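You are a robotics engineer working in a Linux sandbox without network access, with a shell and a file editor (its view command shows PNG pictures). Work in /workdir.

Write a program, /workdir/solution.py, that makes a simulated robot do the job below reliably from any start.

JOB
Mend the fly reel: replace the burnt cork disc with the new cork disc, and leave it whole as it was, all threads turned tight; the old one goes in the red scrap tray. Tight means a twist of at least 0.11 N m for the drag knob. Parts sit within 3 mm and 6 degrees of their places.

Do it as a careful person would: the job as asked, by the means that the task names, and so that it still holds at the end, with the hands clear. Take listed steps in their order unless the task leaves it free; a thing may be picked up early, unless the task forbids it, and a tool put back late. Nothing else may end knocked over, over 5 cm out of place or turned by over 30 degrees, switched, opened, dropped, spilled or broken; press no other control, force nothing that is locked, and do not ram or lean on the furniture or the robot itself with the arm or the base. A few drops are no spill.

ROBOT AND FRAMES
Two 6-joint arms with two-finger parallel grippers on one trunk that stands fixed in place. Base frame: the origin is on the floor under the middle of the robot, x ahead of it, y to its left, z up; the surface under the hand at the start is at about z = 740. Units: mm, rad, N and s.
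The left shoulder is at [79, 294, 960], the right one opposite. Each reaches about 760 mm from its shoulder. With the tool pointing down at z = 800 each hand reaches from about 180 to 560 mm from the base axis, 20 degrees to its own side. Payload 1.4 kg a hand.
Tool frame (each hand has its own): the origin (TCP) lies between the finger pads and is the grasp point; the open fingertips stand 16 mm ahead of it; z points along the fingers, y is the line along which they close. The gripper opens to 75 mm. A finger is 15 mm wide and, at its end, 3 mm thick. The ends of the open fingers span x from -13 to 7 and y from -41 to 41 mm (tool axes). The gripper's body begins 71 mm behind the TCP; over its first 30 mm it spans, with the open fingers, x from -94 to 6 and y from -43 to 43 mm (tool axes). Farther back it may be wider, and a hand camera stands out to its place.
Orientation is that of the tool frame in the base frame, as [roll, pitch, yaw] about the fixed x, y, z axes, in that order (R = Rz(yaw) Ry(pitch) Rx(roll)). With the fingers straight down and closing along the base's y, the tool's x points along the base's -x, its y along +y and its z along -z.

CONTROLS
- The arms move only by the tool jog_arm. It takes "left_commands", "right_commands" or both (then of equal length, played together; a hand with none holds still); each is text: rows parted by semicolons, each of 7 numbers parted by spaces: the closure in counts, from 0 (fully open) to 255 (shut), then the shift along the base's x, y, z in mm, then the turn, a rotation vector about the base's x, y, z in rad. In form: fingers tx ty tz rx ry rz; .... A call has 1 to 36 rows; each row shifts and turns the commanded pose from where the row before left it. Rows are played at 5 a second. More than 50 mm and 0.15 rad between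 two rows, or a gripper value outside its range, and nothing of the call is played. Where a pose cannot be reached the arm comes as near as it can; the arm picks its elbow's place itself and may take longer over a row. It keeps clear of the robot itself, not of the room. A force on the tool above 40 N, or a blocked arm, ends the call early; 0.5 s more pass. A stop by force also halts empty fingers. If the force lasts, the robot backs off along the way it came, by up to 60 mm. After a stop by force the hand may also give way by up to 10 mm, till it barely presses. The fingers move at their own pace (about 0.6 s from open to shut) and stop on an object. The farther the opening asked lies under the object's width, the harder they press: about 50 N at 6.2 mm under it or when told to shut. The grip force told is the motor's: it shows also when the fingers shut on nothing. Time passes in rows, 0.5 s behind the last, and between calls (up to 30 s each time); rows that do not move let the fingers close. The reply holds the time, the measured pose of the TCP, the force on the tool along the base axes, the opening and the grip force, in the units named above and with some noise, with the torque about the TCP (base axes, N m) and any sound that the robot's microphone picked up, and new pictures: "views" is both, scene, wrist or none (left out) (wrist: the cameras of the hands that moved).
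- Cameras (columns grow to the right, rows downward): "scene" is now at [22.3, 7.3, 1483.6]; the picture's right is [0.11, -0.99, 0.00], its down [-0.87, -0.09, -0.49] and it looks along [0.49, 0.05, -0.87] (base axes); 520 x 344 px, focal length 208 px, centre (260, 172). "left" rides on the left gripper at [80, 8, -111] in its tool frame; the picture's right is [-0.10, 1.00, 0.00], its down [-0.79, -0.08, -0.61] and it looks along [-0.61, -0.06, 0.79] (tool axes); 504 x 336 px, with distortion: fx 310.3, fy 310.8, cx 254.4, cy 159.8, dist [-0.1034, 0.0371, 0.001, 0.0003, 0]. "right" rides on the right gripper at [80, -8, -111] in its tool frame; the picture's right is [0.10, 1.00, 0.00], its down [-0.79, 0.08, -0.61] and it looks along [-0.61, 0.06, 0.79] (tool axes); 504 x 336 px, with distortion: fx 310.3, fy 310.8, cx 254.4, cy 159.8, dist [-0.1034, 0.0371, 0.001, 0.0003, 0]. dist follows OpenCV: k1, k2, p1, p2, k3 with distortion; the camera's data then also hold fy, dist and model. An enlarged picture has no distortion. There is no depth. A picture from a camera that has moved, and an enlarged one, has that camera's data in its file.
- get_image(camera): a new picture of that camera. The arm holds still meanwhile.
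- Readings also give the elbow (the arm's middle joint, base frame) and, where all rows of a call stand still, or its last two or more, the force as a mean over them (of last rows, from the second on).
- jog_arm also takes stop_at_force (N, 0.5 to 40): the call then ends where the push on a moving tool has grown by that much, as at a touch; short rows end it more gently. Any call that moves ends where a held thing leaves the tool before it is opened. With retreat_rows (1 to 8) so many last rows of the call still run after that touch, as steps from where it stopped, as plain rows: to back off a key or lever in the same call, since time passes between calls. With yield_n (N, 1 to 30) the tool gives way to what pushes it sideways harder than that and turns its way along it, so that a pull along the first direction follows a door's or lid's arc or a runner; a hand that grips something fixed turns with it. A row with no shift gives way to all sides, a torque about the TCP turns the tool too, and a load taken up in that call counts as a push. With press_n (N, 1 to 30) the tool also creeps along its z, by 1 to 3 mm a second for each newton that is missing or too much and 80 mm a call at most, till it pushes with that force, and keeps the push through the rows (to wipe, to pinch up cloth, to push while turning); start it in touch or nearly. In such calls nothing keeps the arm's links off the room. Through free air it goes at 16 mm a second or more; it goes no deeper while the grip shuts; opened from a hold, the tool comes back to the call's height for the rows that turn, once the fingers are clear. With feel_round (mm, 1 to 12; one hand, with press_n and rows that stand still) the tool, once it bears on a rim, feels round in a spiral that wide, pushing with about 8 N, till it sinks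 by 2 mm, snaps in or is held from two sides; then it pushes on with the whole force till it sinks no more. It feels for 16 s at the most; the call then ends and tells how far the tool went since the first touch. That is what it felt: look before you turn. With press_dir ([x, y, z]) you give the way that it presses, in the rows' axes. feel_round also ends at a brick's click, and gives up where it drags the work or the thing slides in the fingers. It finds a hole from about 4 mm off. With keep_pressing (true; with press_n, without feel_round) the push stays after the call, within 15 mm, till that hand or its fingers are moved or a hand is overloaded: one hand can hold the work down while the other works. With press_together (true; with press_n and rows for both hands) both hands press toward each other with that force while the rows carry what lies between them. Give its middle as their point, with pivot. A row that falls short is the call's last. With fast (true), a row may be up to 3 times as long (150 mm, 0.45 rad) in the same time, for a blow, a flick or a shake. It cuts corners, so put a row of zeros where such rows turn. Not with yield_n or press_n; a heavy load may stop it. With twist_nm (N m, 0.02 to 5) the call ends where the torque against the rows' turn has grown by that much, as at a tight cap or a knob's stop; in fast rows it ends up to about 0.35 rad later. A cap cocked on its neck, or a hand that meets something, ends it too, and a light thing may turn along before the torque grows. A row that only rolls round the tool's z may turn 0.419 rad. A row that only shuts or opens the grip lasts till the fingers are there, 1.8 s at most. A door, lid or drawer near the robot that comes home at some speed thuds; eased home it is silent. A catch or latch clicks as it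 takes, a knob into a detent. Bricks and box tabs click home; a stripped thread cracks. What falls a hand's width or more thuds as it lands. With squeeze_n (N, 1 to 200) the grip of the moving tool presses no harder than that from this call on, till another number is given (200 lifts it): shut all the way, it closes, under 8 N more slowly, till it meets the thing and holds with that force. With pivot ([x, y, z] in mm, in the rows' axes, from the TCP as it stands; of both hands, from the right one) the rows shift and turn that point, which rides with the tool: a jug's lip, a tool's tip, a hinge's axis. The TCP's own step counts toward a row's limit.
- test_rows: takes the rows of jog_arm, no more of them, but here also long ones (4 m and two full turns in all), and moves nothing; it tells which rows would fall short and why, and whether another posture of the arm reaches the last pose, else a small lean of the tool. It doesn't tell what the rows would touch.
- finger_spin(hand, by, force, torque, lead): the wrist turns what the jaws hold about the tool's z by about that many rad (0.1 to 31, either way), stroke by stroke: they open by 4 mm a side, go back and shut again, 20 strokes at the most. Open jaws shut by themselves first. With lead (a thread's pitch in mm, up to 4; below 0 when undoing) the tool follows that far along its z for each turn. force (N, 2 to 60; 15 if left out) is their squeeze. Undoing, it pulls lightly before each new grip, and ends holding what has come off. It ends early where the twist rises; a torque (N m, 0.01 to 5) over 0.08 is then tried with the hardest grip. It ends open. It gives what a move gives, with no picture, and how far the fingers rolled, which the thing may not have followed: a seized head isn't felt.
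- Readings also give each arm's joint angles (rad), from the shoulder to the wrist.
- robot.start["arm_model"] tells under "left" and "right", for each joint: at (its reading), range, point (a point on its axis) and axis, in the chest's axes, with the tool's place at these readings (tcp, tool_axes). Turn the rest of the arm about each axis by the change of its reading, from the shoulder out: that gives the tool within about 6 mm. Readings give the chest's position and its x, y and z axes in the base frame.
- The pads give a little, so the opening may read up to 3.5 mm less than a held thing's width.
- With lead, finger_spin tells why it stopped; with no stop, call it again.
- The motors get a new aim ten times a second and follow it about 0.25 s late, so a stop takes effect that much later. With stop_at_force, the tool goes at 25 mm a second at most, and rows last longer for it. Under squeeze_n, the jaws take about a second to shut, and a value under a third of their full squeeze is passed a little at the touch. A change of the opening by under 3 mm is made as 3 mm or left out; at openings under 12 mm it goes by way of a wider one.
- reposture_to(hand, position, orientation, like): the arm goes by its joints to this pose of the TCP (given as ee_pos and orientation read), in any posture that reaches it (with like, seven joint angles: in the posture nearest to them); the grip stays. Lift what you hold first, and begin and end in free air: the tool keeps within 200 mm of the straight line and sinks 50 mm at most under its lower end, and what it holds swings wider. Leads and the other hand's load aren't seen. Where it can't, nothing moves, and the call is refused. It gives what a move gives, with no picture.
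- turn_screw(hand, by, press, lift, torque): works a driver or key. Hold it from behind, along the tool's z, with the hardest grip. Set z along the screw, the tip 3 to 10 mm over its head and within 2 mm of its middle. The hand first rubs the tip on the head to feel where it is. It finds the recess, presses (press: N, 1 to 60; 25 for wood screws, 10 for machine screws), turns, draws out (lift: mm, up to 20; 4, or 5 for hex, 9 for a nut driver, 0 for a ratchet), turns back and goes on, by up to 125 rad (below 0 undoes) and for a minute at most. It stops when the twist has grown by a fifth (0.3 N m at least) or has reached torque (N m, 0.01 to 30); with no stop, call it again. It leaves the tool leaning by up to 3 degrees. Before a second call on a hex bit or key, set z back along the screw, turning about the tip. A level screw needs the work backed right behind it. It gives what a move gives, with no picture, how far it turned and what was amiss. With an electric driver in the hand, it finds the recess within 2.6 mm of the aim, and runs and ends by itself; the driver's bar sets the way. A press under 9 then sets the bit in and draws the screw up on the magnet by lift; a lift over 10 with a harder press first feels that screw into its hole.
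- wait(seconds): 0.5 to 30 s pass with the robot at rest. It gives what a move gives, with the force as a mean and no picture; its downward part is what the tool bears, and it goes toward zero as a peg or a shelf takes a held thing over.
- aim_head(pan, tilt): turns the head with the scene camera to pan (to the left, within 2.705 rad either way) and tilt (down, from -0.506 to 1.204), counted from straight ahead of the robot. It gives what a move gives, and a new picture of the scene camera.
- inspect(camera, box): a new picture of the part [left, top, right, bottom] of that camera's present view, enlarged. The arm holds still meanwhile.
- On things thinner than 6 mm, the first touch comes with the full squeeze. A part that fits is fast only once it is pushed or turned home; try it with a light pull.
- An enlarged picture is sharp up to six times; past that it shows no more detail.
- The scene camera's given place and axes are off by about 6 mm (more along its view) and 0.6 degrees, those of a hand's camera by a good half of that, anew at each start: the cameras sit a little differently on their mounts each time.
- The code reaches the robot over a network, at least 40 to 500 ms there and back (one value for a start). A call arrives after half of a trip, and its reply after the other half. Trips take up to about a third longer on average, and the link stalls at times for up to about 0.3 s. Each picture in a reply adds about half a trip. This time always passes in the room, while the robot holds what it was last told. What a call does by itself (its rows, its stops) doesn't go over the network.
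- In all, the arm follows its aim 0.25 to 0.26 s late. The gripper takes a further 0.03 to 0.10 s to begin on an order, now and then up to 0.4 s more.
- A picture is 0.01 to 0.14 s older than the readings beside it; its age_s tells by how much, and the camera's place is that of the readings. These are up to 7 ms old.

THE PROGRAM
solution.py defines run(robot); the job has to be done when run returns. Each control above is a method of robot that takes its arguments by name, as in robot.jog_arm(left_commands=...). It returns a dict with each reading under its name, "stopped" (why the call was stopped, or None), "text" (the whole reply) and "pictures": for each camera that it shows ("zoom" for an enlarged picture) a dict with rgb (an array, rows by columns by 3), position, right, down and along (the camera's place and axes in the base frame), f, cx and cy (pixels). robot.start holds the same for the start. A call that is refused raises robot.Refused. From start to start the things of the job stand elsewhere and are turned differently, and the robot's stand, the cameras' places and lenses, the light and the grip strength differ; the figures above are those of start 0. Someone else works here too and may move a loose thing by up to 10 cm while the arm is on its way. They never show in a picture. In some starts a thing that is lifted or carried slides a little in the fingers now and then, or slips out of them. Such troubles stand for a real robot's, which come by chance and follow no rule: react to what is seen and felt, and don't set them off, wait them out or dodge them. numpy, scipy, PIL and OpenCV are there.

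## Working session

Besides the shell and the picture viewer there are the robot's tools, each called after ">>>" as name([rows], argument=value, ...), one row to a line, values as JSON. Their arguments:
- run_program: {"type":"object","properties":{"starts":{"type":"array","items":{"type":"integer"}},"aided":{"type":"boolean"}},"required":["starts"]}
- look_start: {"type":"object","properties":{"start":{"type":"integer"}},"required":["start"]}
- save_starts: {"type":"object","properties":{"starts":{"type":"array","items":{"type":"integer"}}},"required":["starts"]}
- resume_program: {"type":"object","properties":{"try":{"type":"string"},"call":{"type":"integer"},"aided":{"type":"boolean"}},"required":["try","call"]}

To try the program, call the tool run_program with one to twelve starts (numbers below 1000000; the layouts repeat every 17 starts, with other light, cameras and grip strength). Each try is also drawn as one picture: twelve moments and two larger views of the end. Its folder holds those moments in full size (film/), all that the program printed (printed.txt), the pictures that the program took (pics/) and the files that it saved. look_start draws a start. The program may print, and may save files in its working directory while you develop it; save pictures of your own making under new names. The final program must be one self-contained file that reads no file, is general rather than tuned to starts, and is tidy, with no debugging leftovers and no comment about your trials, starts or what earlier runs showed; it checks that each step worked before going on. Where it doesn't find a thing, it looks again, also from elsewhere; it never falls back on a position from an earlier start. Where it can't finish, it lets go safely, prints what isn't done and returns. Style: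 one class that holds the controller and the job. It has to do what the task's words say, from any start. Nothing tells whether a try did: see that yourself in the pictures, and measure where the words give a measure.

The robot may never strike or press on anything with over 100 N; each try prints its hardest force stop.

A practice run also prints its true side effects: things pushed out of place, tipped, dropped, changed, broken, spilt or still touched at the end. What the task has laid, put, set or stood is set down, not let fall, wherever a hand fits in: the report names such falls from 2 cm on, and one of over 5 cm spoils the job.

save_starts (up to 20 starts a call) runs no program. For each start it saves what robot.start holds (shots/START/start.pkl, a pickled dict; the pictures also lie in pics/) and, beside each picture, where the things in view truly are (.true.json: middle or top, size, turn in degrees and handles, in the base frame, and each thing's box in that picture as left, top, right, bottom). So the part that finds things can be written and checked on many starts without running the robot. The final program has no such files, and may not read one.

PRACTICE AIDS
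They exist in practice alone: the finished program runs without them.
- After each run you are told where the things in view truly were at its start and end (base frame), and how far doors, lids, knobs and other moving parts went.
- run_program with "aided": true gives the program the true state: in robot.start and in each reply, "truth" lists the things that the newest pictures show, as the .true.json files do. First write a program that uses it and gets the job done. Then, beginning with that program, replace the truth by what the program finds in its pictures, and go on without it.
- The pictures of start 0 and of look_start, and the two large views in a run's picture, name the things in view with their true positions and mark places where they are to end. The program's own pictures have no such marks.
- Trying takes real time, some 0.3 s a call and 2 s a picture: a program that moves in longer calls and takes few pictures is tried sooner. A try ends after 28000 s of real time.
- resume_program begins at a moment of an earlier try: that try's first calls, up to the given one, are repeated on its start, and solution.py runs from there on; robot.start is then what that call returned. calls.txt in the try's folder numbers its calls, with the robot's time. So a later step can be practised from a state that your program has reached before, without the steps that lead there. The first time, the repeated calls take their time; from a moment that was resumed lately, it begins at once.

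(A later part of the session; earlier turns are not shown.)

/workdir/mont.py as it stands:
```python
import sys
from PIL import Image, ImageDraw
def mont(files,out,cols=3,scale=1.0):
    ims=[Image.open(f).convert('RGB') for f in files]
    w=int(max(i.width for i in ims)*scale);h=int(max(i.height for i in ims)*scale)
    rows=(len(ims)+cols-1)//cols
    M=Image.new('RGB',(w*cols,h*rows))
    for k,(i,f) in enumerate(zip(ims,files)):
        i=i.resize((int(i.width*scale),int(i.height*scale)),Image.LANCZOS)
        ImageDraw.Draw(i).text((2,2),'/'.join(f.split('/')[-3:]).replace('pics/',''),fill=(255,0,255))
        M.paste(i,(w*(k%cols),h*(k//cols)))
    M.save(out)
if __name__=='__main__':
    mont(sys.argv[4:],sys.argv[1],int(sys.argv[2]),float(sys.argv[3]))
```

View /tmp/a.png

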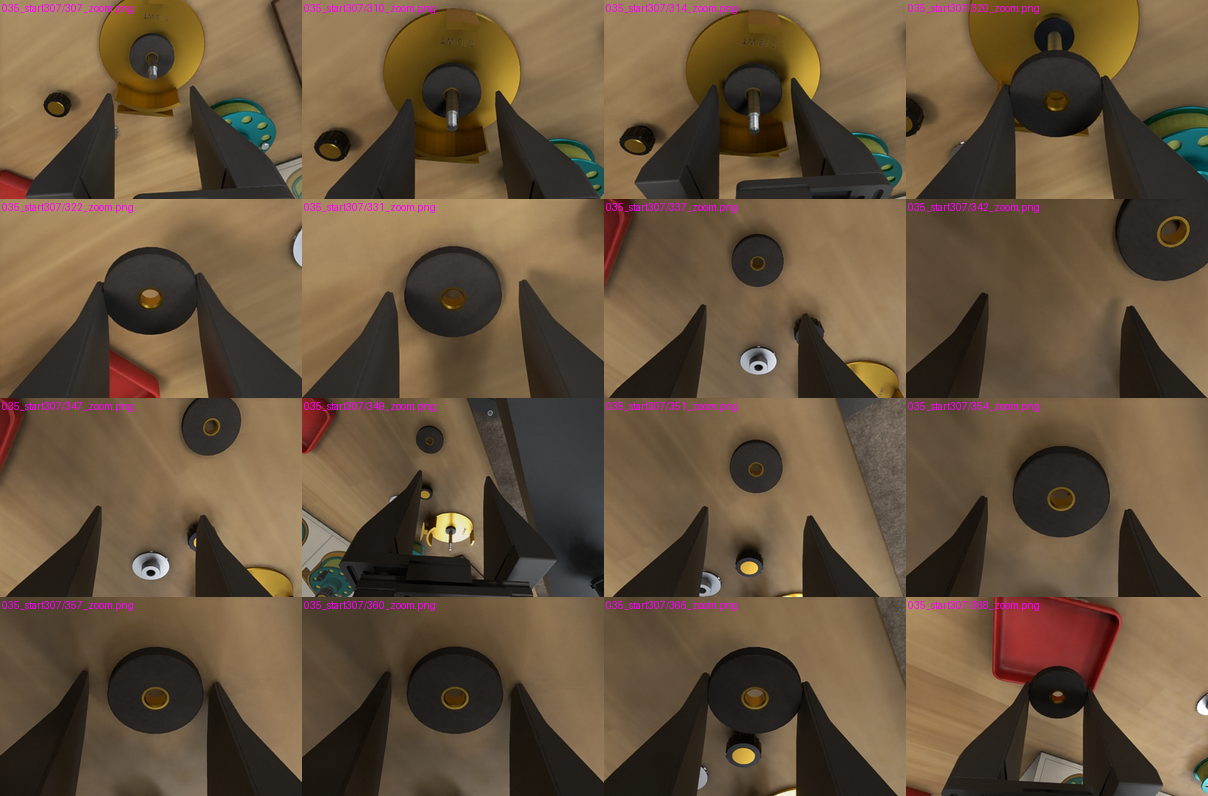

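View /tmp/b.png

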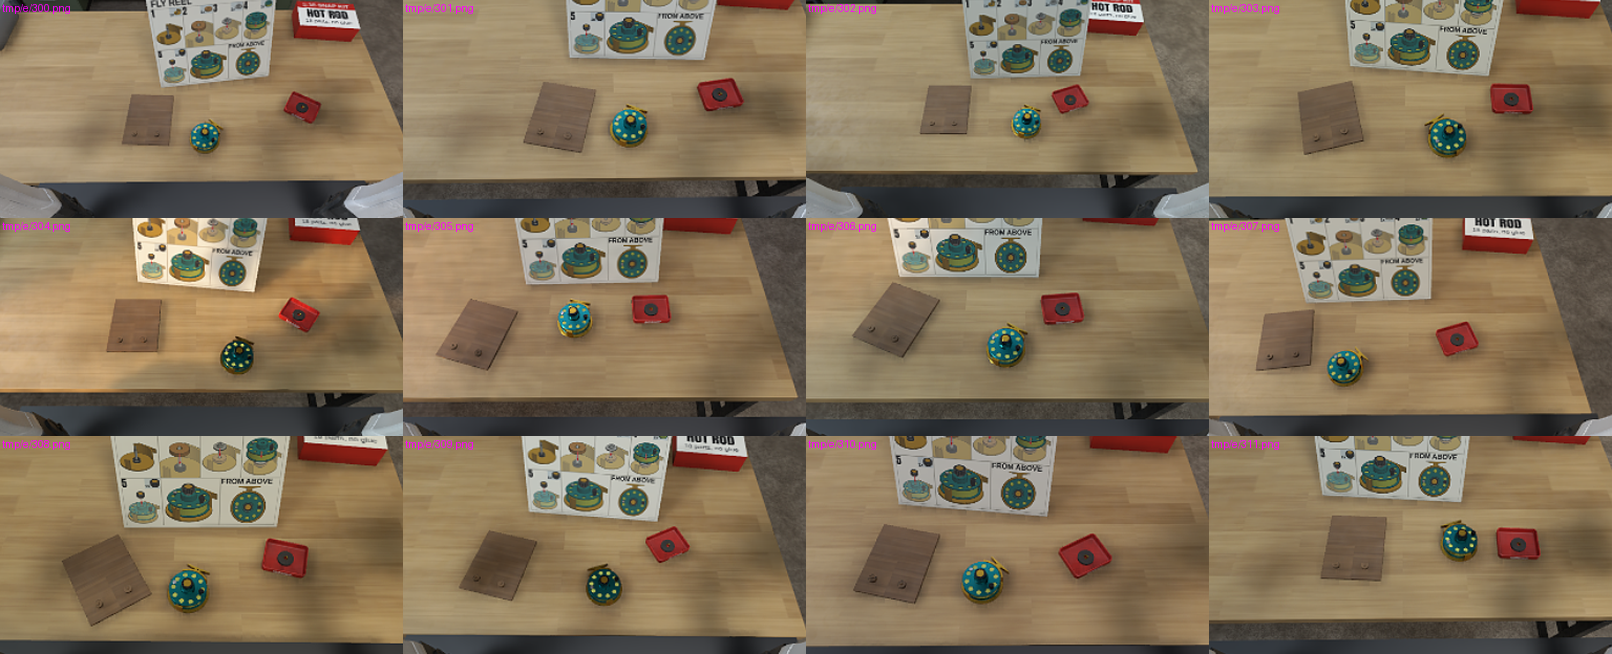

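>>> run_program(starts=[312,313,314,315,316,317,318,319,320,321,322,323])

```text
start 312: the program ran to its end; ended at 1396 s after 642 calls; force stops 0; side effects: none; picture: runs/036_start312/film.png
truly, at the start (base frame, mm): reel frame middle [385.0, 24.0, 769.0], turned -97.0 degrees; new cork disc middle [318.0, 286.0, 760.0], turned -85.0 degrees; reel spool middle [379.0, 25.0, 771.0], turned -97.0 degrees; drag knob middle [379.0, 25.0, 797.0], turned -97.0 degrees; red scrap tray top [432.0, -200.0, 744.0], turned 88.0 degrees; reel service board middle [383.0, 249.0, 750.0], turned -85.0 degrees; scrap tray middle [432.0, -200.0, 751.0], turned -92.0 degrees; leaflet middle [619.0, -8.0, 873.0], turned -92.0 degrees
truly, at the end (base frame, mm): reel frame middle [384.0, 27.0, 769.0], turned -109.0 degrees; new cork disc middle [378.0, 29.0, 756.0], turned -135.0 degrees; reel spool middle [378.0, 30.0, 771.0], turned -110.0 degrees; drag knob middle [378.0, 29.0, 797.0], turned -143.0 degrees; burnt cork disc middle [432.0, -203.0, 748.0], turned -126.0 degrees; red scrap tray top [432.0, -201.0, 744.0], turned 88.0 degrees; reel service board middle [383.0, 249.0, 750.0], turned -85.0 degrees; scrap tray middle [432.0, -201.0, 751.0], turned -92.0 degrees

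start 313: the program ran to its end; ended at 1346 s after 667 calls; force stops 0; side effects: none; picture: runs/036_start313/film.png
truly, at the start (base frame, mm): reel frame middle [438.0, -51.0, 769.0], turned -82.0 degrees; new cork disc middle [406.0, 234.0, 760.0], turned -70.0 degrees; reel spool middle [432.0, -52.0, 771.0], turned -82.0 degrees; drag knob middle [432.0, -52.0, 797.0], turned -82.0 degrees; red scrap tray top [458.0, -217.0, 744.0], turned 98.0 degrees; scrap tray middle [458.0, -217.0, 751.0], turned -82.0 degrees; reel service board middle [479.0, 216.0, 750.0], turned -70.0 degrees; leaflet middle [719.0, -53.0, 873.0], turned -90.0 degrees
truly, at the end (base frame, mm): reel frame middle [430.0, -53.0, 769.0], turned -90.0 degrees; new cork disc middle [425.0, -53.0, 756.0], turned -113.0 degrees; reel spool middle [425.0, -53.0, 771.0], turned -89.0 degrees; drag knob middle [424.0, -53.0, 797.0], turned -120.0 degrees; burnt cork disc middle [458.0, -221.0, 748.0], turned -100.0 degrees; red scrap tray top [460.0, -221.0, 744.0], turned 98.0 degrees; scrap tray middle [460.0, -221.0, 751.0], turned -82.0 degrees; reel service board middle [479.0, 216.0, 750.0], turned -69.0 degrees

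start 314: the program ran to its end; ended at 1375 s after 703 calls; force stops 0; side effects: none; picture: runs/036_start314/film.png
truly, at the start (base frame, mm): reel frame middle [443.0, 84.0, 769.0], turned -125.0 degrees; new cork disc middle [421.0, 333.0, 760.0], turned -84.0 degrees; reel spool middle [438.0, 87.0, 771.0], turned -125.0 degrees; drag knob middle [438.0, 87.0, 797.0], turned -125.0 degrees; red scrap tray top [514.0, -220.0, 744.0], turned 94.0 degrees; reel service board middle [487.0, 297.0, 750.0], turned -84.0 degrees; scrap tray middle [514.0, -220.0, 751.0], turned -86.0 degrees
truly, at the end (base frame, mm): reel frame middle [439.0, 84.0, 769.0], turned -143.0 degrees; new cork disc middle [435.0, 89.0, 756.0], turned -140.0 degrees; reel spool middle [435.0, 89.0, 771.0], turned -143.0 degrees; drag knob middle [435.0, 89.0, 797.0], turned 174.0 degrees; burnt cork disc middle [513.0, -222.0, 748.0], turned -166.0 degrees; red scrap tray top [514.0, -221.0, 744.0], turned 94.0 degrees; reel service board middle [487.0, 297.0, 750.0], turned -84.0 degrees

start 315: the program ran to its end; ended at 1215 s after 621 calls; force stops 0; side effects: none; picture: runs/036_start315/film.png
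truly, at the start (base frame, mm): reel frame middle [321.0, 7.0, 769.0], turned -74.0 degrees; new cork disc middle [358.0, 289.0, 760.0], turned -79.0 degrees; reel spool middle [315.0, 6.0, 771.0], turned -74.0 degrees; drag knob middle [315.0, 6.0, 797.0], turned -74.0 degrees; red scrap tray top [413.0, -186.0, 744.0], turned 115.0 degrees; reel service board middle [427.0, 260.0, 750.0], turned -79.0 degrees; scrap tray middle [413.0, -186.0, 751.0], turned -65.0 degrees; leaflet middle [666.0, 14.0, 873.0], turned -88.0 degrees
truly, at the end (base frame, mm): reel frame middle [320.0, 13.0, 769.0], turned -87.0 degrees; new cork disc middle [314.0, 13.0, 756.0], turned -140.0 degrees; reel spool middle [314.0, 13.0, 771.0], turned -87.0 degrees; drag knob middle [314.0, 13.0, 797.0], turned -132.0 degrees; burnt cork disc middle [415.0, -189.0, 748.0], turned -106.0 degrees; red scrap tray top [414.0, -188.0, 744.0], turned 114.0 degrees; reel service board middle [427.0, 260.0, 750.0], turned -79.0 degrees; scrap tray middle [414.0, -188.0, 751.0], turned -66.0 degrees

start 316: the program ran to its end; ended at 1334 s after 682 calls; force stops 0; side effects: none; picture: runs/036_start316/film.png
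truly, at the start (base frame, mm): reel frame middle [459.0, -54.0, 769.0], turned -109.0 degrees; new cork disc middle [361.0, 289.0, 760.0], turned -99.0 degrees; reel spool middle [453.0, -52.0, 771.0], turned -109.0 degrees; drag knob middle [453.0, -52.0, 797.0], turned -109.0 degrees; red scrap tray top [474.0, -254.0, 744.0], turned 117.0 degrees; scrap tray middle [474.0, -254.0, 751.0], turned -63.0 degrees; reel service board middle [416.0, 238.0, 750.0], turned -99.0 degrees; leaflet middle [661.0, -51.0, 873.0], turned -90.0 degrees
truly, at the end (base frame, mm): reel frame middle [451.0, -56.0, 769.0], turned -122.0 degrees; new cork disc middle [446.0, -53.0, 756.0], turned -127.0 degrees; reel spool middle [445.0, -53.0, 771.0], turned -120.0 degrees; drag knob middle [446.0, -53.0, 797.0], turned -159.0 degrees; burnt cork disc middle [474.0, -256.0, 748.0], turned -131.0 degrees; red scrap tray top [474.0, -254.0, 744.0], turned 117.0 degrees; reel service board middle [416.0, 238.0, 750.0], turned -99.0 degrees; scrap tray middle [474.0, -254.0, 751.0], turned -63.0 degrees

start 317: the program ran to its end; ended at 1258 s after 663 calls; force stops 0; side effects: none; picture: runs/036_start317/film.png
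truly, at the start (base frame, mm): reel frame middle [343.0, -14.0, 769.0], turned -115.0 degrees; new cork disc middle [355.0, 232.0, 760.0], turned -92.0 degrees; reel spool middle [338.0, -11.0, 771.0], turned -115.0 degrees; drag knob middle [338.0, -11.0, 797.0], turned -115.0 degrees; red scrap tray top [453.0, -364.0, 744.0], turned 59.0 degrees; reel service board middle [415.0, 187.0, 750.0], turned -92.0 degrees; scrap tray middle [453.0, -364.0, 751.0], turned -121.0 degrees; leaflet middle [671.0, -43.0, 873.0], turned -83.0 degrees
truly, at the end (base frame, mm): reel frame middle [342.0, -18.0, 769.0], turned -126.0 degrees; new cork disc middle [337.0, -15.0, 756.0], turned -140.0 degrees; reel spool middle [337.0, -15.0, 771.0], turned -127.0 degrees; drag knob middle [337.0, -15.0, 797.0], turned -157.0 degrees; burnt cork disc middle [453.0, -369.0, 748.0], turned -169.0 degrees; red scrap tray top [453.0, -367.0, 744.0], turned 59.0 degrees; scrap tray middle [453.0, -367.0, 751.0], turned -121.0 degrees; reel service board middle [415.0, 187.0, 750.0], turned -92.0 degrees

start 318: the program ran to its end; ended at 1291 s after 632 calls; force stops 0; side effects: none; picture: runs/036_start318/film.png
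truly, at the start (base frame, mm): reel frame middle [383.0, -69.0, 769.0], turned -96.0 degrees; new cork disc middle [370.0, 172.0, 760.0], turned -101.0 degrees; reel spool middle [377.0, -69.0, 771.0], turned -96.0 degrees; drag knob middle [377.0, -69.0, 797.0], turned -96.0 degrees; red scrap tray top [482.0, -337.0, 744.0], turned 99.0 degrees; reel service board middle [423.0, 119.0, 750.0], turned -101.0 degrees; scrap tray middle [482.0, -337.0, 751.0], turned -81.0 degrees
truly, at the end (base frame, mm): reel frame middle [378.0, -68.0, 769.0], turned -107.0 degrees; new cork disc middle [372.0, -67.0, 756.0], turned -138.0 degrees; reel spool middle [372.0, -67.0, 771.0], turned -108.0 degrees; drag knob middle [372.0, -67.0, 797.0], turned -138.0 degrees; burnt cork disc middle [481.0, -338.0, 748.0], turned -140.0 degrees; red scrap tray top [482.0, -337.0, 744.0], turned 99.0 degrees; scrap tray middle [482.0, -337.0, 751.0], turned -81.0 degrees

start 319: the program ran to its end; ended at 1332 s after 627 calls; force stops 0; side effects: none; picture: runs/036_start319/film.png
truly, at the start (base frame, mm): reel frame middle [417.0, -59.0, 769.0], turned -101.0 degrees; new cork disc middle [408.0, 263.0, 760.0], turned -90.0 degrees; reel spool middle [412.0, -58.0, 771.0], turned -101.0 degrees; drag knob middle [412.0, -58.0, 797.0], turned -101.0 degrees; red scrap tray top [506.0, -217.0, 744.0], turned 110.0 degrees; reel service board middle [469.0, 221.0, 750.0], turned -90.0 degrees; scrap tray middle [506.0, -217.0, 751.0], turned -70.0 degrees; leaflet middle [707.0, -62.0, 873.0], turned -88.0 degrees
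truly, at the end (base frame, mm): reel frame middle [414.0, -63.0, 769.0], turned -108.0 degrees; new cork disc middle [408.0, -62.0, 756.0], turned -141.0 degrees; reel spool middle [408.0, -62.0, 771.0], turned -109.0 degrees; drag knob middle [408.0, -61.0, 797.0], turned -156.0 degrees; burnt cork disc middle [506.0, -220.0, 748.0], turned -125.0 degrees; red scrap tray top [506.0, -217.0, 744.0], turned 110.0 degrees; reel service board middle [469.0, 220.0, 750.0], turned -90.0 degrees

start 320: the program ran to its end; ended at 1225 s after 641 calls; force stops 0; side effects: none; picture: runs/036_start320/film.png
truly, at the start (base frame, mm): reel frame middle [353.0, -81.0, 769.0], turned -43.0 degrees; new cork disc middle [347.0, 258.0, 760.0], turned -76.0 degrees; reel spool middle [349.0, -86.0, 771.0], turned -43.0 degrees; drag knob middle [349.0, -86.0, 797.0], turned -43.0 degrees; red scrap tray top [465.0, -281.0, 744.0], turned 88.0 degrees; reel service board middle [418.0, 232.0, 750.0], turned -76.0 degrees; scrap tray middle [465.0, -281.0, 751.0], turned -92.0 degrees; leaflet middle [666.0, -29.0, 873.0], turned -96.0 degrees
truly, at the end (base frame, mm): reel frame middle [349.0, -87.0, 769.0], turned -49.0 degrees; new cork disc middle [345.0, -91.0, 756.0], turned -137.0 degrees; reel spool middle [345.0, -91.0, 771.0], turned -50.0 degrees; drag knob middle [345.0, -91.0, 797.0], turned -65.0 degrees; burnt cork disc middle [468.0, -284.0, 748.0], turned -74.0 degrees; red scrap tray top [465.0, -285.0, 744.0], turned 88.0 degrees; reel service board middle [418.0, 233.0, 750.0], turned -76.0 degrees; scrap tray middle [465.0, -285.0, 751.0], turned -92.0 degrees

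start 321: the program ran to its end; ended at 1243 s after 629 calls; force stops 0; side effects: none; picture: runs/036_start321/film.png
truly, at the start (base frame, mm): reel frame middle [347.0, -108.0, 769.0], turned -97.0 degrees; new cork disc middle [399.0, 263.0, 760.0], turned -90.0 degrees; reel spool middle [341.0, -108.0, 771.0], turned -97.0 degrees; drag knob middle [341.0, -108.0, 797.0], turned -97.0 degrees; red scrap tray top [495.0, -320.0, 744.0], turned 54.0 degrees; scrap tray middle [495.0, -320.0, 751.0], turned -126.0 degrees; reel service board middle [461.0, 221.0, 750.0], turned -90.0 degrees
truly, at the end (base frame, mm): reel frame middle [339.0, -110.0, 769.0], turned -117.0 degrees; new cork disc middle [333.0, -107.0, 756.0], turned -153.0 degrees; reel spool middle [333.0, -107.0, 771.0], turned -117.0 degrees; drag knob middle [334.0, -107.0, 797.0], turned -124.0 degrees; burnt cork disc middle [497.0, -323.0, 748.0], turned -134.0 degrees; red scrap tray top [495.0, -320.0, 744.0], turned 54.0 degrees; scrap tray middle [495.0, -320.0, 751.0], turned -126.0 degrees; reel service board middle [461.0, 221.0, 750.0], turned -90.0 degrees

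start 322: the program ran to its end; ended at 1453 s after 708 calls; force stops 0; side effects: none; picture: runs/036_start322/film.png
truly, at the start (base frame, mm): reel frame middle [480.0, 82.0, 769.0], turned -85.0 degrees; new cork disc middle [387.0, 427.0, 760.0], turned -106.0 degrees; reel spool middle [474.0, 82.0, 771.0], turned -85.0 degrees; drag knob middle [474.0, 82.0, 797.0], turned -85.0 degrees; red scrap tray top [509.0, -133.0, 744.0], turned 91.0 degrees; scrap tray middle [509.0, -133.0, 751.0], turned -89.0 degrees; reel service board middle [435.0, 369.0, 750.0], turned -106.0 degrees
truly, at the end (base frame, mm): reel frame middle [477.0, 84.0, 769.0], turned -85.0 degrees; new cork disc middle [472.0, 84.0, 756.0], turned -161.0 degrees; reel spool middle [471.0, 84.0, 771.0], turned -103.0 degrees; drag knob middle [472.0, 84.0, 797.0], turned -56.0 degrees; burnt cork disc middle [511.0, -134.0, 748.0], turned -115.0 degrees; red scrap tray top [508.0, -133.0, 744.0], turned 91.0 degrees; reel service board middle [435.0, 369.0, 750.0], turned -106.0 degrees
Trying again because the knob has slipped out of the fingers.
Trying again because the knob is not to be seen on the spindle.
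Trying again because the knob is not to be seen on the spindle.
Trying again because the knob is not to be seen on the spindle.
Trying again because the knob is not to be seen on the spindle.
Trying again because the knob is not to be seen on the spindle.
Trying again because the knob is not to be seen on the spindle.
Trying again because the knob is not to be seen on the spindle.
Stopped because the knob is not to be seen on the spindle. Not done: tighten the knob.

start 323: the program ran to its end; ended at 1340 s after 631 calls; force stops 0; side effects: none; picture: runs/036_start323/film.png
truly, at the start (base frame, mm): reel frame middle [383.0, 2.0, 769.0], turned -111.0 degrees; new cork disc middle [434.0, 373.0, 760.0], turned -114.0 degrees; reel spool middle [378.0, 4.0, 771.0], turned -111.0 degrees; drag knob middle [378.0, 4.0, 797.0], turned -111.0 degrees; red scrap tray top [498.0, -157.0, 744.0], turned 96.0 degrees; reel service board middle [474.0, 309.0, 750.0], turned -114.0 degrees; scrap tray middle [498.0, -157.0, 751.0], turned -84.0 degrees; leaflet middle [713.0, 116.0, 873.0], turned -90.0 degrees
truly, at the end (base frame, mm): reel frame middle [380.0, 2.0, 769.0], turned -129.0 degrees; new cork disc middle [375.0, 6.0, 756.0], turned 171.0 degrees; reel spool middle [375.0, 6.0, 771.0], turned -124.0 degrees; drag knob middle [375.0, 6.0, 797.0], turned -170.0 degrees; burnt cork disc middle [498.0, -160.0, 748.0], turned -137.0 degrees; red scrap tray top [499.0, -158.0, 744.0], turned 96.0 degrees; reel service board middle [474.0, 309.0, 750.0], turned -114.0 degrees
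```

```bash
cd /workdir && P=runs/036_start322/pics; ls $P | grep png | tail -62 | tr '\n' ' '; python3 mont.py /tmp/a.png 5 0.55 $(ls $P/*.png | tail -45 | head -30); cat dev/replay.py | head -50; cat dev/v.py
```

```text
453_zoom.png 454_zoom.png 462_zoom.png 475_zoom.png 479_zoom.png 482_zoom.png 485_zoom.png 491_zoom.png 493_zoom.png 495_zoom.png 496_zoom.png 510_zoom.png 514_zoom.png 518_zoom.png 521_zoom.png 526_zoom.png 528_zoom.png 530_zoom.png 531_zoom.png 540_zoom.png 543_zoom.png 546_zoom.png 551_zoom.png 559_zoom.png 570_zoom.png 581_zoom.png 588_zoom.png 596_zoom.png 608_zoom.png 613_zoom.png 621_zoom.png 624_zoom.png 633_zoom.png 638_zoom.png 642_zoom.png 644_zoom.png 648_zoom.png 657_zoom.png 662_zoom.png 665_zoom.png 667_zoom.png 670_zoom.png 676_zoom.png 681_zoom.png 687_zoom.png 690_zoom.png 695_zoom.png 699_zoom.png 701_zoom.png 707_zoom.png 713_zoom.png 719_zoom.png 724_zoom.png 730_zoom.png 733_zoom.png 738_zoom.png 742_zoom.png 745_zoom.png 751_zoom.png 755_zoom.png 757_zoom.png 761_zoom.png """dev-only: rebuild views of a run offline; free-dimension fits with Core-style shapes"""
import sys,glob,pickle,os
sys.path.insert(0,'/workdir/dev')
import job
from job import *
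Core=ReelMender
from PIL import Image
from scipy.optimize import least_squares
np.set_printoptions(precision=2,suppress=True,linewidth=200)
class Fake: pass
def open_run(d,cls=None):
    d=d if d[0]=='/' else '/workdir/runs/'+d; log,fits=pickle.load(open(d+'/log.pkl','rb'))
    files=sorted(f for f in glob.glob(d+'/pics/*.png') if not os.path.basename(f).startswith('000'))
    files.sort(key=lambda f:int(os.path.basename(f).split('_')[0])); k=0
    for c,p in log[0][3]['pictures'].items():
        if os.path.exists(f'{d}/pics/000_{c}.png'): p['rgb']=np.array(Image.open(f'{d}/pics/000_{c}.png').convert('RGB'))
    for e in log[1:]:
        for c,p in (e[3].get('pictures') or {}).items():
            p['file']=files[k] if k<len(files) else None; k+=1
    r=Fake(); r.start=log[0][3]; c=(cls or ReelMender)(r); c.log=log; c.fits=fits; c.dir=d
    c.p=c.seen=c.show=c.tr=lambda *a,**k:None
    c.truth={}
    for e in log:
        for t in e[3].get('truth') or []: c.truth.setdefault(t['name'],t)
    return c
def get(c,n):
    """view of log entry n, with the controller's state of that time"""
    e=c.log[n]; p=dict(list(e[3]['pictures'].values())[0]); p['rgb']=np.array(Image.open(p['file']).convert('RGB'))
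    c.now=[x[3] for x in c.log[:n+1] if 'left_ee_pos' in x[3]][-1]
    for k,x in e[4].items(): setattr(c,k,x.copy() if isinstance(x,(dict,list)) else x)
    v=c.view(p,e[2].get('camera') in('left','right')); v['n']=n; return v
def samples(shape,eye):
    P,T=[],[]
    for x,y,r,z,*a in shape.get('rings',()):
        a0,a1=np.radians(a) if a else (0,2*np.pi); n=int(shape.get('n',60)); t=a0+(np.arange(n)+.5)*(a1-a0)/n
        P.append(np.c_[x+r*np.cos(t),y+r*np.sin(t),0*t+z]); T.append(np.c_[-np.sin(t),np.cos(t),0*t])
    L=[np.array(l,float) for l in shape.get('lines',())]
    for r,lo,hi in shape.get('flanks',()):
        for s in(-1,1):
            t=np.arctan2(eye[1],eye[0])+s*np.arccos(min(1,r/norm(eye[:2]))); L.append(np.array([[r*np.cos(t),r*np.sin(t),z] for z in(lo,hi)]))
    for l in L:
        for a,b in zip(l[:-1],l[1:]):
            P.append(a+np.outer((np.arange(10)+.5)/10,b-a)); T.append(np.tile((b-a)/norm(b-a),(10,1)))
    return np.vstack(P),np.vstack(T)
def pix(v,shape,F):
    eye=carry(inv(F),v['camera'][:3,3]); P,T=samples(shape,eye); return Core.project(v,carry(F,P)),P,T,eye
def match(v,shape,F,rng):
    uv,P,T,eye=pix(v,shape,F); t=Core.project(v,carry(F,P+.1*T))-uv; n=t[:,::-1]*[-1,1]/norm(t,axis=1)[:,None]
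    H,W=v['free'].shape; ok=~Core.hidden(P,eye,shape.get('solids',()))&np.all((uv>3)&(uv<[W-4,H-4]),1)
    ok[ok]=v['free'][uv[ok,1].astype(int),uv[ok,0].astype(int)]>0
"""v.py run:idx,idx ... -> /tmp/a.png with masks and the fitted shape"""
from replay import *
ims=[]; sc=float(os.environ.get('S',.9))
for a in sys.argv[1:]:
    r,ns=a.split(':'); c=open_run(r.replace('_','_start'))
    for n in map(int,ns.split(',')):
        v=get(c,n); fs=[f for f in c.fits if f[0]==n]
        if 'tool' in v and not (fs and fs[0][1].startswith('held')): v=c.past_held(v)
        if not os.environ.get('RAW'): v['rgb']=np.where(v['free'][...,None]>0,v['rgb'],v['rgb']*.75+[0,0,50]).astype(np.uint8)
        im=None
        if fs and not os.environ.get('RAW'):
            nm=fs[0][1].replace('held ','').replace('scene ','')
            if nm!='tray': im=draw(v,{**c.shape(nm),'n':24},fs[0][2],sc)
        if im is None: im=cv2.resize(v['rgb'],None,fx=sc,fy=sc,interpolation=cv2.INTER_AREA)
        cv2.putText(im,f'{r}:{n} '+(f'{fs[0][1]} {fs[0][3]:.2f}' if fs else ''),(40,14),0,.5,(255,255,255)); ims.append(im)
sheet(ims,cols=int(os.environ.get('C',3)))
```

View /tmp/a.png

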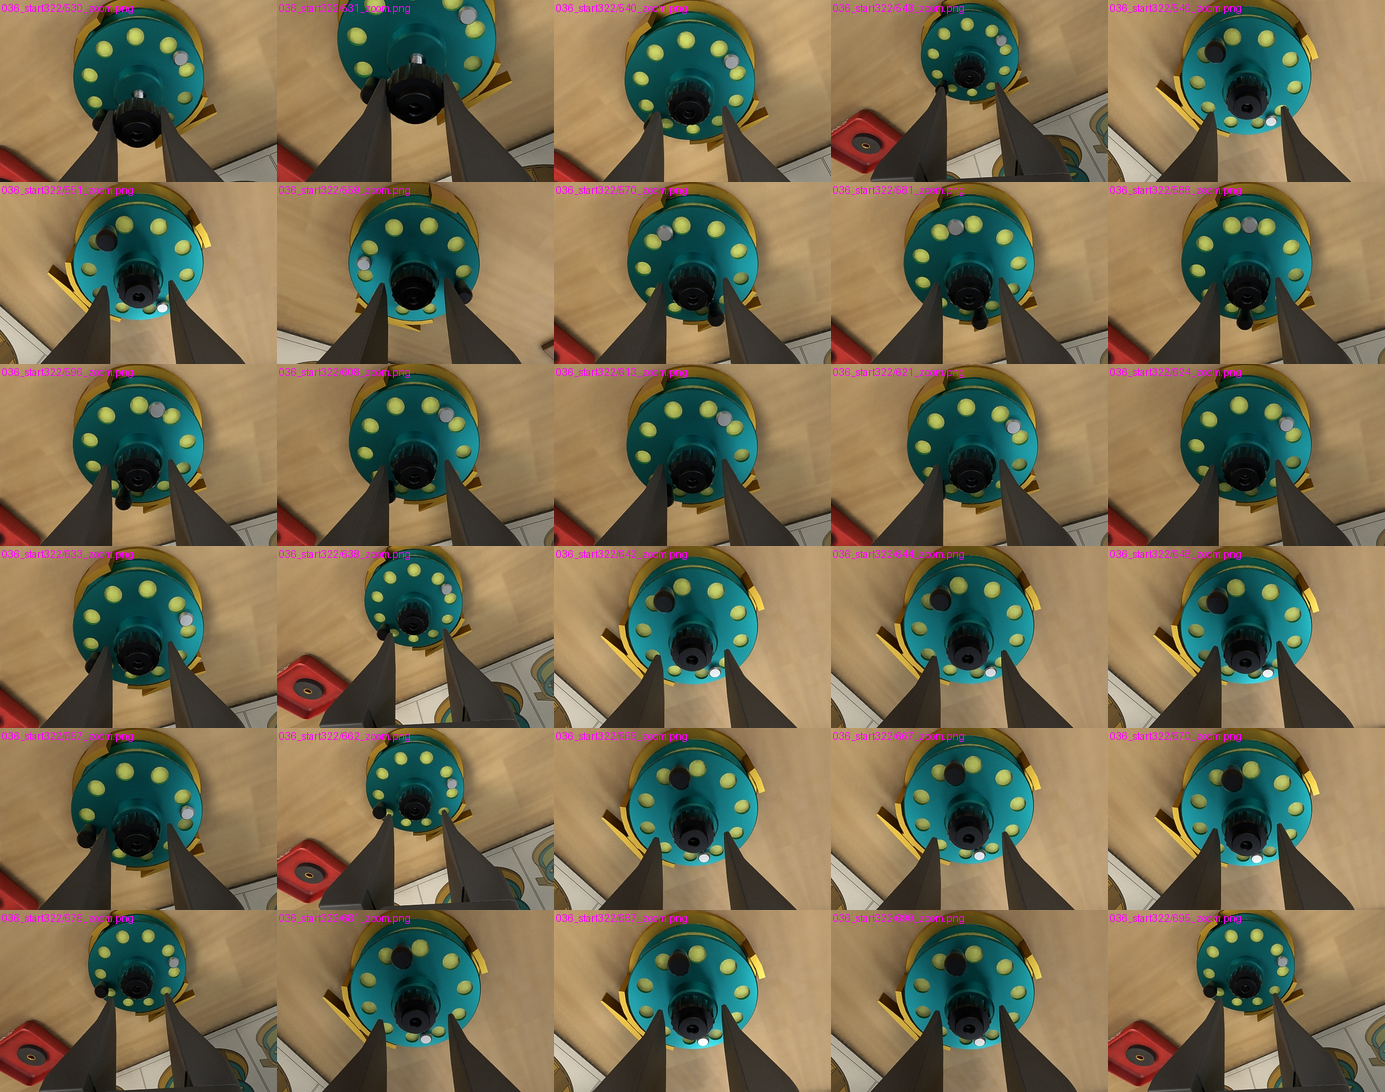

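```bash
cd /workdir && P=runs/036_start322/pics; ls $P | grep png | sed -n 55,85p | tr '\n' ' '; python3 mont.py /tmp/a.png 4 0.62 $(ls $P/*.png | awk -F/ '{n=$NF+0} n>=205 && n<=290' | head -16)  $P/{521,526,528,530}_zoom.png
```

```text
169_zoom.png 172_zoom.png 182_zoom.png 196_zoom.png 206_zoom.png 209_zoom.png 222_zoom.png 235_zoom.png 246_zoom.png 256_zoom.png 259_zoom.png 261_zoom.png 263_zoom.png 266_zoom.png 270_zoom.png 274_zoom.png 278_zoom.png 280_zoom.png 282_zoom.png 285_zoom.png 289_zoom.png 293_zoom.png 298_zoom.png 300_zoom.png 310_zoom.png 314_zoom.png 316_zoom.png 318_zoom.png 324_zoom.png 326_zoom.png 335_zoom.png 
```

View /tmp/a.png

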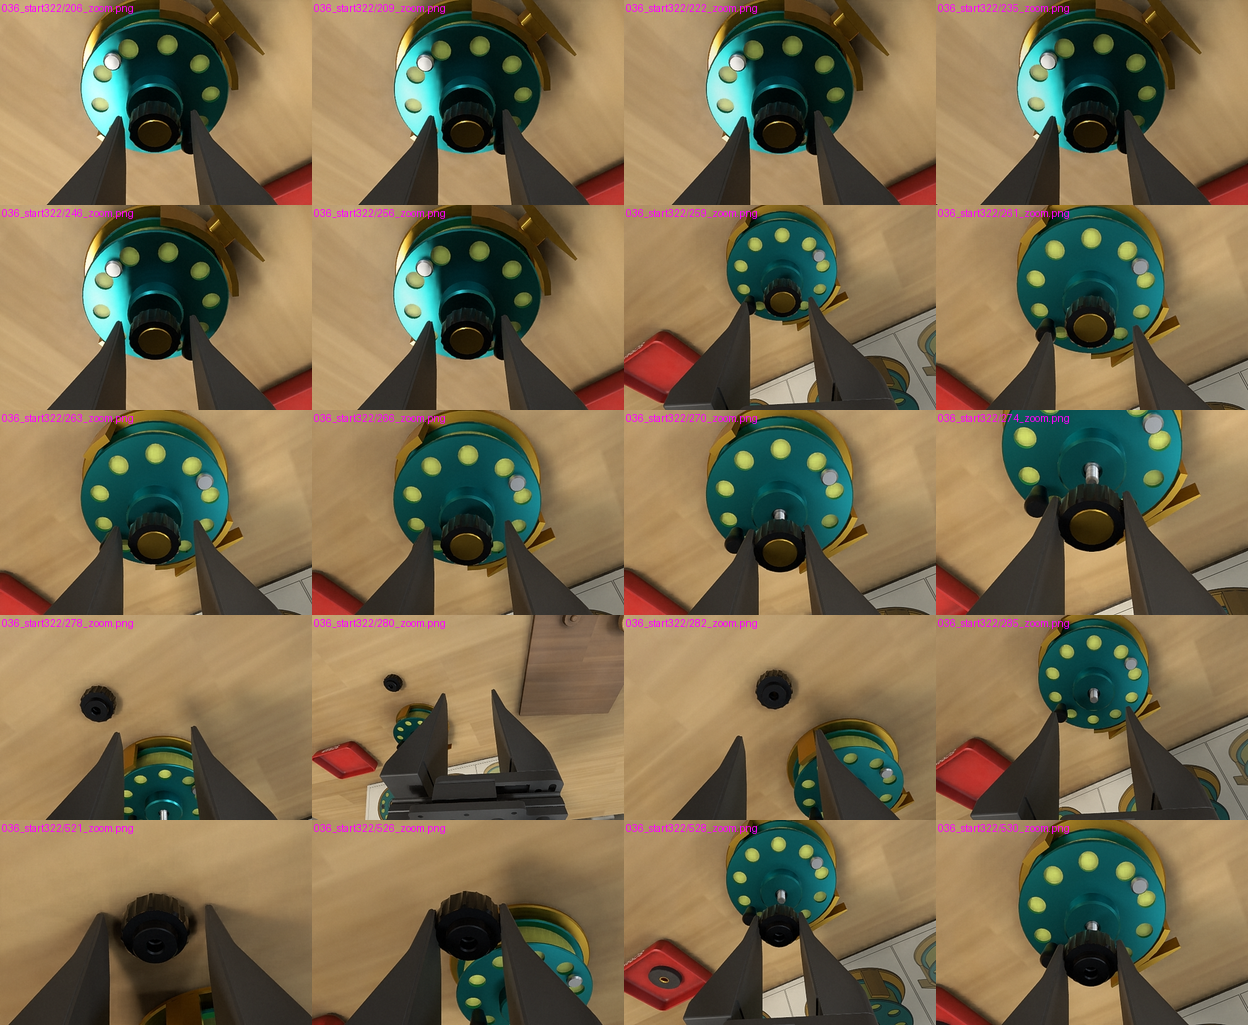

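```bash
cd /workdir; for r in 015 016 017 018 019 022 023 026 027 033 034; do n=$(ls -d runs/${r}_start* 2>/dev/null | wc -l); echo "run $r ($n):"; grep -H " lost " runs/${r}_start*/out.txt 2>/dev/null | sed 's/runs.//; s/.out.txt//' | cut -c1-110; done | head -50; cat dev/e13.py dev/e17.py; grep -h DROP runs/020_start*/out.txt | grep -i knob | cut -c1-200 | head -20
```

```text
run 015 (4):
015_start0:422   lost spool [402.9  153.68 740.  ] [372.79  15.14 741.64]
015_start1:461   lost None [0. 0. 0.] [325.06 177.07 741.37]
015_start5:479   lost None [0. 0. 0.] [ 452.8  -136.28  739.07]
015_start5:515   lost None [0. 0. 0.] [ 448.36 -138.46  740.55]
015_start5:535   lost None [0. 0. 0.] [ 448.46 -138.36  740.44]
run 016 (12):
016_start10:245   lost spool [458.22 -51.89 740.  ] [454.43 -51.84 739.93]
016_start13:27   lost None [0. 0. 0.] [415.17 -73.44 746.9 ]
016_start13:40   lost None [0. 0. 0.] [418.46 -76.16 749.95]
016_start13:53   lost None [0. 0. 0.] [415.81 -74.42 747.84]
016_start14:27   lost None [0. 0. 0.] [341.33 -98.65 743.26]
016_start14:40   lost None [0. 0. 0.] [ 350.08 -105.86  747.54]
016_start14:53   lost None [0. 0. 0.] [343.03 -95.43 741.49]
016_start15:276   lost None [0. 0. 0.] [ 328.28 -124.06  739.22]
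016_start15:278   lost None [0. 0. 0.] [ 328.05 -124.88  739.72]
016_start15:280   lost None [0. 0. 0.] [ 327.99 -124.88  739.79]
016_start4:166   lost None [0. 0. 0.] [333.24  64.94 739.85]
016_start4:171   lost None [0. 0. 0.] [333.24  64.94 739.85]
016_start4:174   lost None [0. 0. 0.] [333.24  64.94 739.85]
016_start6:180   lost None [0. 0. 0.] [385.91  23.69 740.18]
016_start6:186   lost None [0. 0. 0.] [385.91  23.69 740.18]
016_start6:192   lost None [0. 0. 0.] [385.91  23.69 740.18]
run 017 (1):
run 018 (8):
018_start13:424   lost knob [ 297.86 -134.42  740.  ] [400.81 -64.63 740.57]
run 019 (12):
019_start52:233   lost spool [318.76 172.19 740.  ] [317.02 172.86 740.18]
019_start52:357   lost new cork [357.15 411.28 740.  ] [315.17 174.18 740.71]
019_start60:266   lost plate [321.6 124.  740. ] [299.63  17.55 741.05]
run 022 (12):
022_start71:252   lost spool [320.05 -11.15 740.  ] [321.04  -9.37 741.35]
run 023 (1):
run 026 (12):
run 027 (8):
027_start105:252   lost spool [376.64 -25.49 740.  ] [329.35  -0.98 741.2 ]
027_start105:337   lost burnt cork [352.01 -25.92 740.  ] [328.47   0.31 741.06]
027_start106:248   lost spool [324.13 -17.76 740.  ] [329.81  66.53 741.01]
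027_start106:270   lost plate [345.07  83.88 740.  ] [328.19  66.05 740.63]
027_start106:309   lost plate [345.07  83.88 740.  ] [328.19  66.05 740.63]
027_start106:356   lost burnt cork [333.68  51.07 740.  ] [328.78  66.85 741.02]
027_start106:387   lost burnt cork [333.68  51.07 740.  ] [328.78  66.85 741.02]
027_start106:409   lost burnt cork [333.68  51.07 740.  ] [328.78  66.85 741.02]
027_start106:466   lost burnt cork [333.68  51.07 740.  ] [328.78  66.85 741.02]
027_start106:488   lost burnt cork [333.68  51.07 740.  ] [328.78  66.85 741.02]
027_start106:545   lost burnt cork [333.68  51.07 740.  ] [328.78  66.85 741.02]
027_start107:268   lost spool [ 398.04 -115.94  740.  ] [ 445.78 -130.34  739.97]
027_start107:329   lost plate [432.04 -93.23 740.  ] [ 446.27 -131.23  740.95]
027_start107:364   lost burnt cork [ 447.51 -173.72  740.  ] [ 444.94 -130.95  740.87]
027_start107:454   lost new cork [ 440.79 -115.1   740.  ] [ 444.94 -130.95  740.87]
def drop(d,name,rng,far):
    a=rng.uniform(0,6.28); r=rng.uniform(4,far)
    d.move(shifted(d.tool(),r*np.array([np.cos(a),np.sin(a),0])),20)
    F=d.tool()@d.hold; d.held=None; d.fingers(d.gap()+4); d.fingers(60)
    d.places[name]=upright(np.r_[F[:2,3],TABLE],yaw_of(F))
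    p=d.places[name][:3,3]
    for back,aside,h in ((0,0,110),(60,70,150),(60,-70,150),(20,0,170)):
        d.travel(d.beside(p,h,back,aside)); d.enlarge(p,100)
    key={'knob':'drag knob','spool':'reel spool','plate':'ratchet plate','burnt cork':'burnt cork disc'}[name]
    t=d.truth[key]; f=d.truth['reel frame']; ax=np.array(f['centre'][:2])-6*np.array([-np.sin(np.radians(f['yaw'])),np.cos(np.radians(f['yaw']))])
    d.p('DROP',name,'r',round(r),'off',round(norm(np.array(t['centre'][:2])-ax)),'z',t['centre'][2],t['foot_top_z'],'tilt',t['tilt'],'frame',f['tilt'])
def experiment(d):
    rng=np.random.default_rng(int(abs(d.now['left_ft_force'][0])*1000+abs(d.now['right_ee_pos'][0])*10+d.now['pictures']['scene']['rgb'].sum()))
    d.attempt(d.find_things)
    for h in d.hands: d.attempt(d.calibrate,h)
    d.attempt(d.unscrew); h=d.nearest('reel'); R=lambda:d.places['reel'][:3,3]
    d.pick('knob',h,R()); drop(d,'knob',rng,60)
    d.attempt(d.take_off,'spool')
    d.pick('plate',h,R()); drop(d,'plate',rng,60)
    try: d.pick('burnt cork',h,R()); drop(d,'burnt cork',rng,60)
    except RuntimeError as e: d.p('TROUBLE',e); d.recover()
    d.pick('spool',h,R()); d.travel(d.holding(R()+UP*70,d.heading(d.tool()))); drop(d,'spool',rng,90)
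KEY={'knob':'drag knob','spool':'reel spool','plate':'ratchet plate','burnt cork':'burnt cork disc','new cork':'new cork disc'}
class Chaos(Dev):
    """one forced drop per listed part in the lateral carry near the reel"""
    def play(s,rows,**o):
        if s.held in s.at and s.missing is None:
            p=(s.tool()@s.hold)[:3,3]; P=p+np.cumsum([r[:3] for r in rows],0); R=s.places['reel'][:3,3]
            r0=norm((p-R)[:2]); r=norm((P-R)[:,:2],axis=1); k=np.where(((r-s.at[s.held])*(r0-s.at[s.held])<0)&(P[:,2]>TABLE+60))[0]
            if len(k):
                want=s.at.pop(s.held); Dev.play(s,rows[:k[0]+1]); c=int(255*(1-(s.gap()+5)/75.2))
                s.call('jog_arm',**{s.hand+'_commands':f'{c} 0 0 0 0 0 0;{c} 0 0 0 0 0 0;255 0 0 0 0 0 0;255 0 0 0 0 0 0;255 0 0 0 0 0 0;255 0 0 0 0 0 0;255 0 0 0 0 0 0'})
                s.call('get_image',camera='scene'); s.call('get_image',camera=s.hand); t=s.truth[KEY[s.held]]
                s.p('DROP',s.held,'r',round(r[k[0]]),'z',t['centre'][2],'tilt',t['tilt']); rows=[np.zeros(6)]*2
        Dev.play(s,rows,**o)
    def tighten(s): pass
def run(robot):
    d=Chaos(robot); rng=np.random.default_rng(int(d.now['pictures']['scene']['rgb'].sum()))
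    d.at={'spool':rng.uniform(5,90),'burnt cork':rng.uniform(5,60),'new cork':rng.uniform(10,70)}
    if rng.random()<0.4: d.at['plate']=rng.uniform(5,60)
    try: experiment(d)
    except Exception as e: traceback.print_exc(file=d.out); print(repr(e)[:90])
    finally: d.save(); d.out.flush()
224 DROP knob r 53 off 59 z 754.0 [735.0, 773.0] tilt 90 frame 0
255 DROP knob r 21 off 34 z 790.0 [771.0, 809.0] tilt 90 frame 0
236 DROP knob r 20 off 34 z 790.0 [770.0, 809.0] tilt 90 frame 0
233 DROP knob r 51 off 89 z 749.0 [740.0, 758.0] tilt 180 frame 0
235 DROP knob r 26 off 134 z 749.0 [740.0, 758.0] tilt 180 frame 0
233 DROP knob r 10 off 122 z 749.0 [740.0, 758.0] tilt 180 frame 0
222 DROP knob r 30 off 23 z 798.0 [781.0, 816.0] tilt 36 frame 0
254 DROP knob r 24 off 28 z 788.0 [769.0, 807.0] tilt 52 frame 0
236 DROP knob r 16 off 32 z 790.0 [774.0, 806.0] tilt 90 frame 0
232 DROP knob r 17 off 17 z 797.0 [787.0, 807.0] tilt 5 frame 0
```

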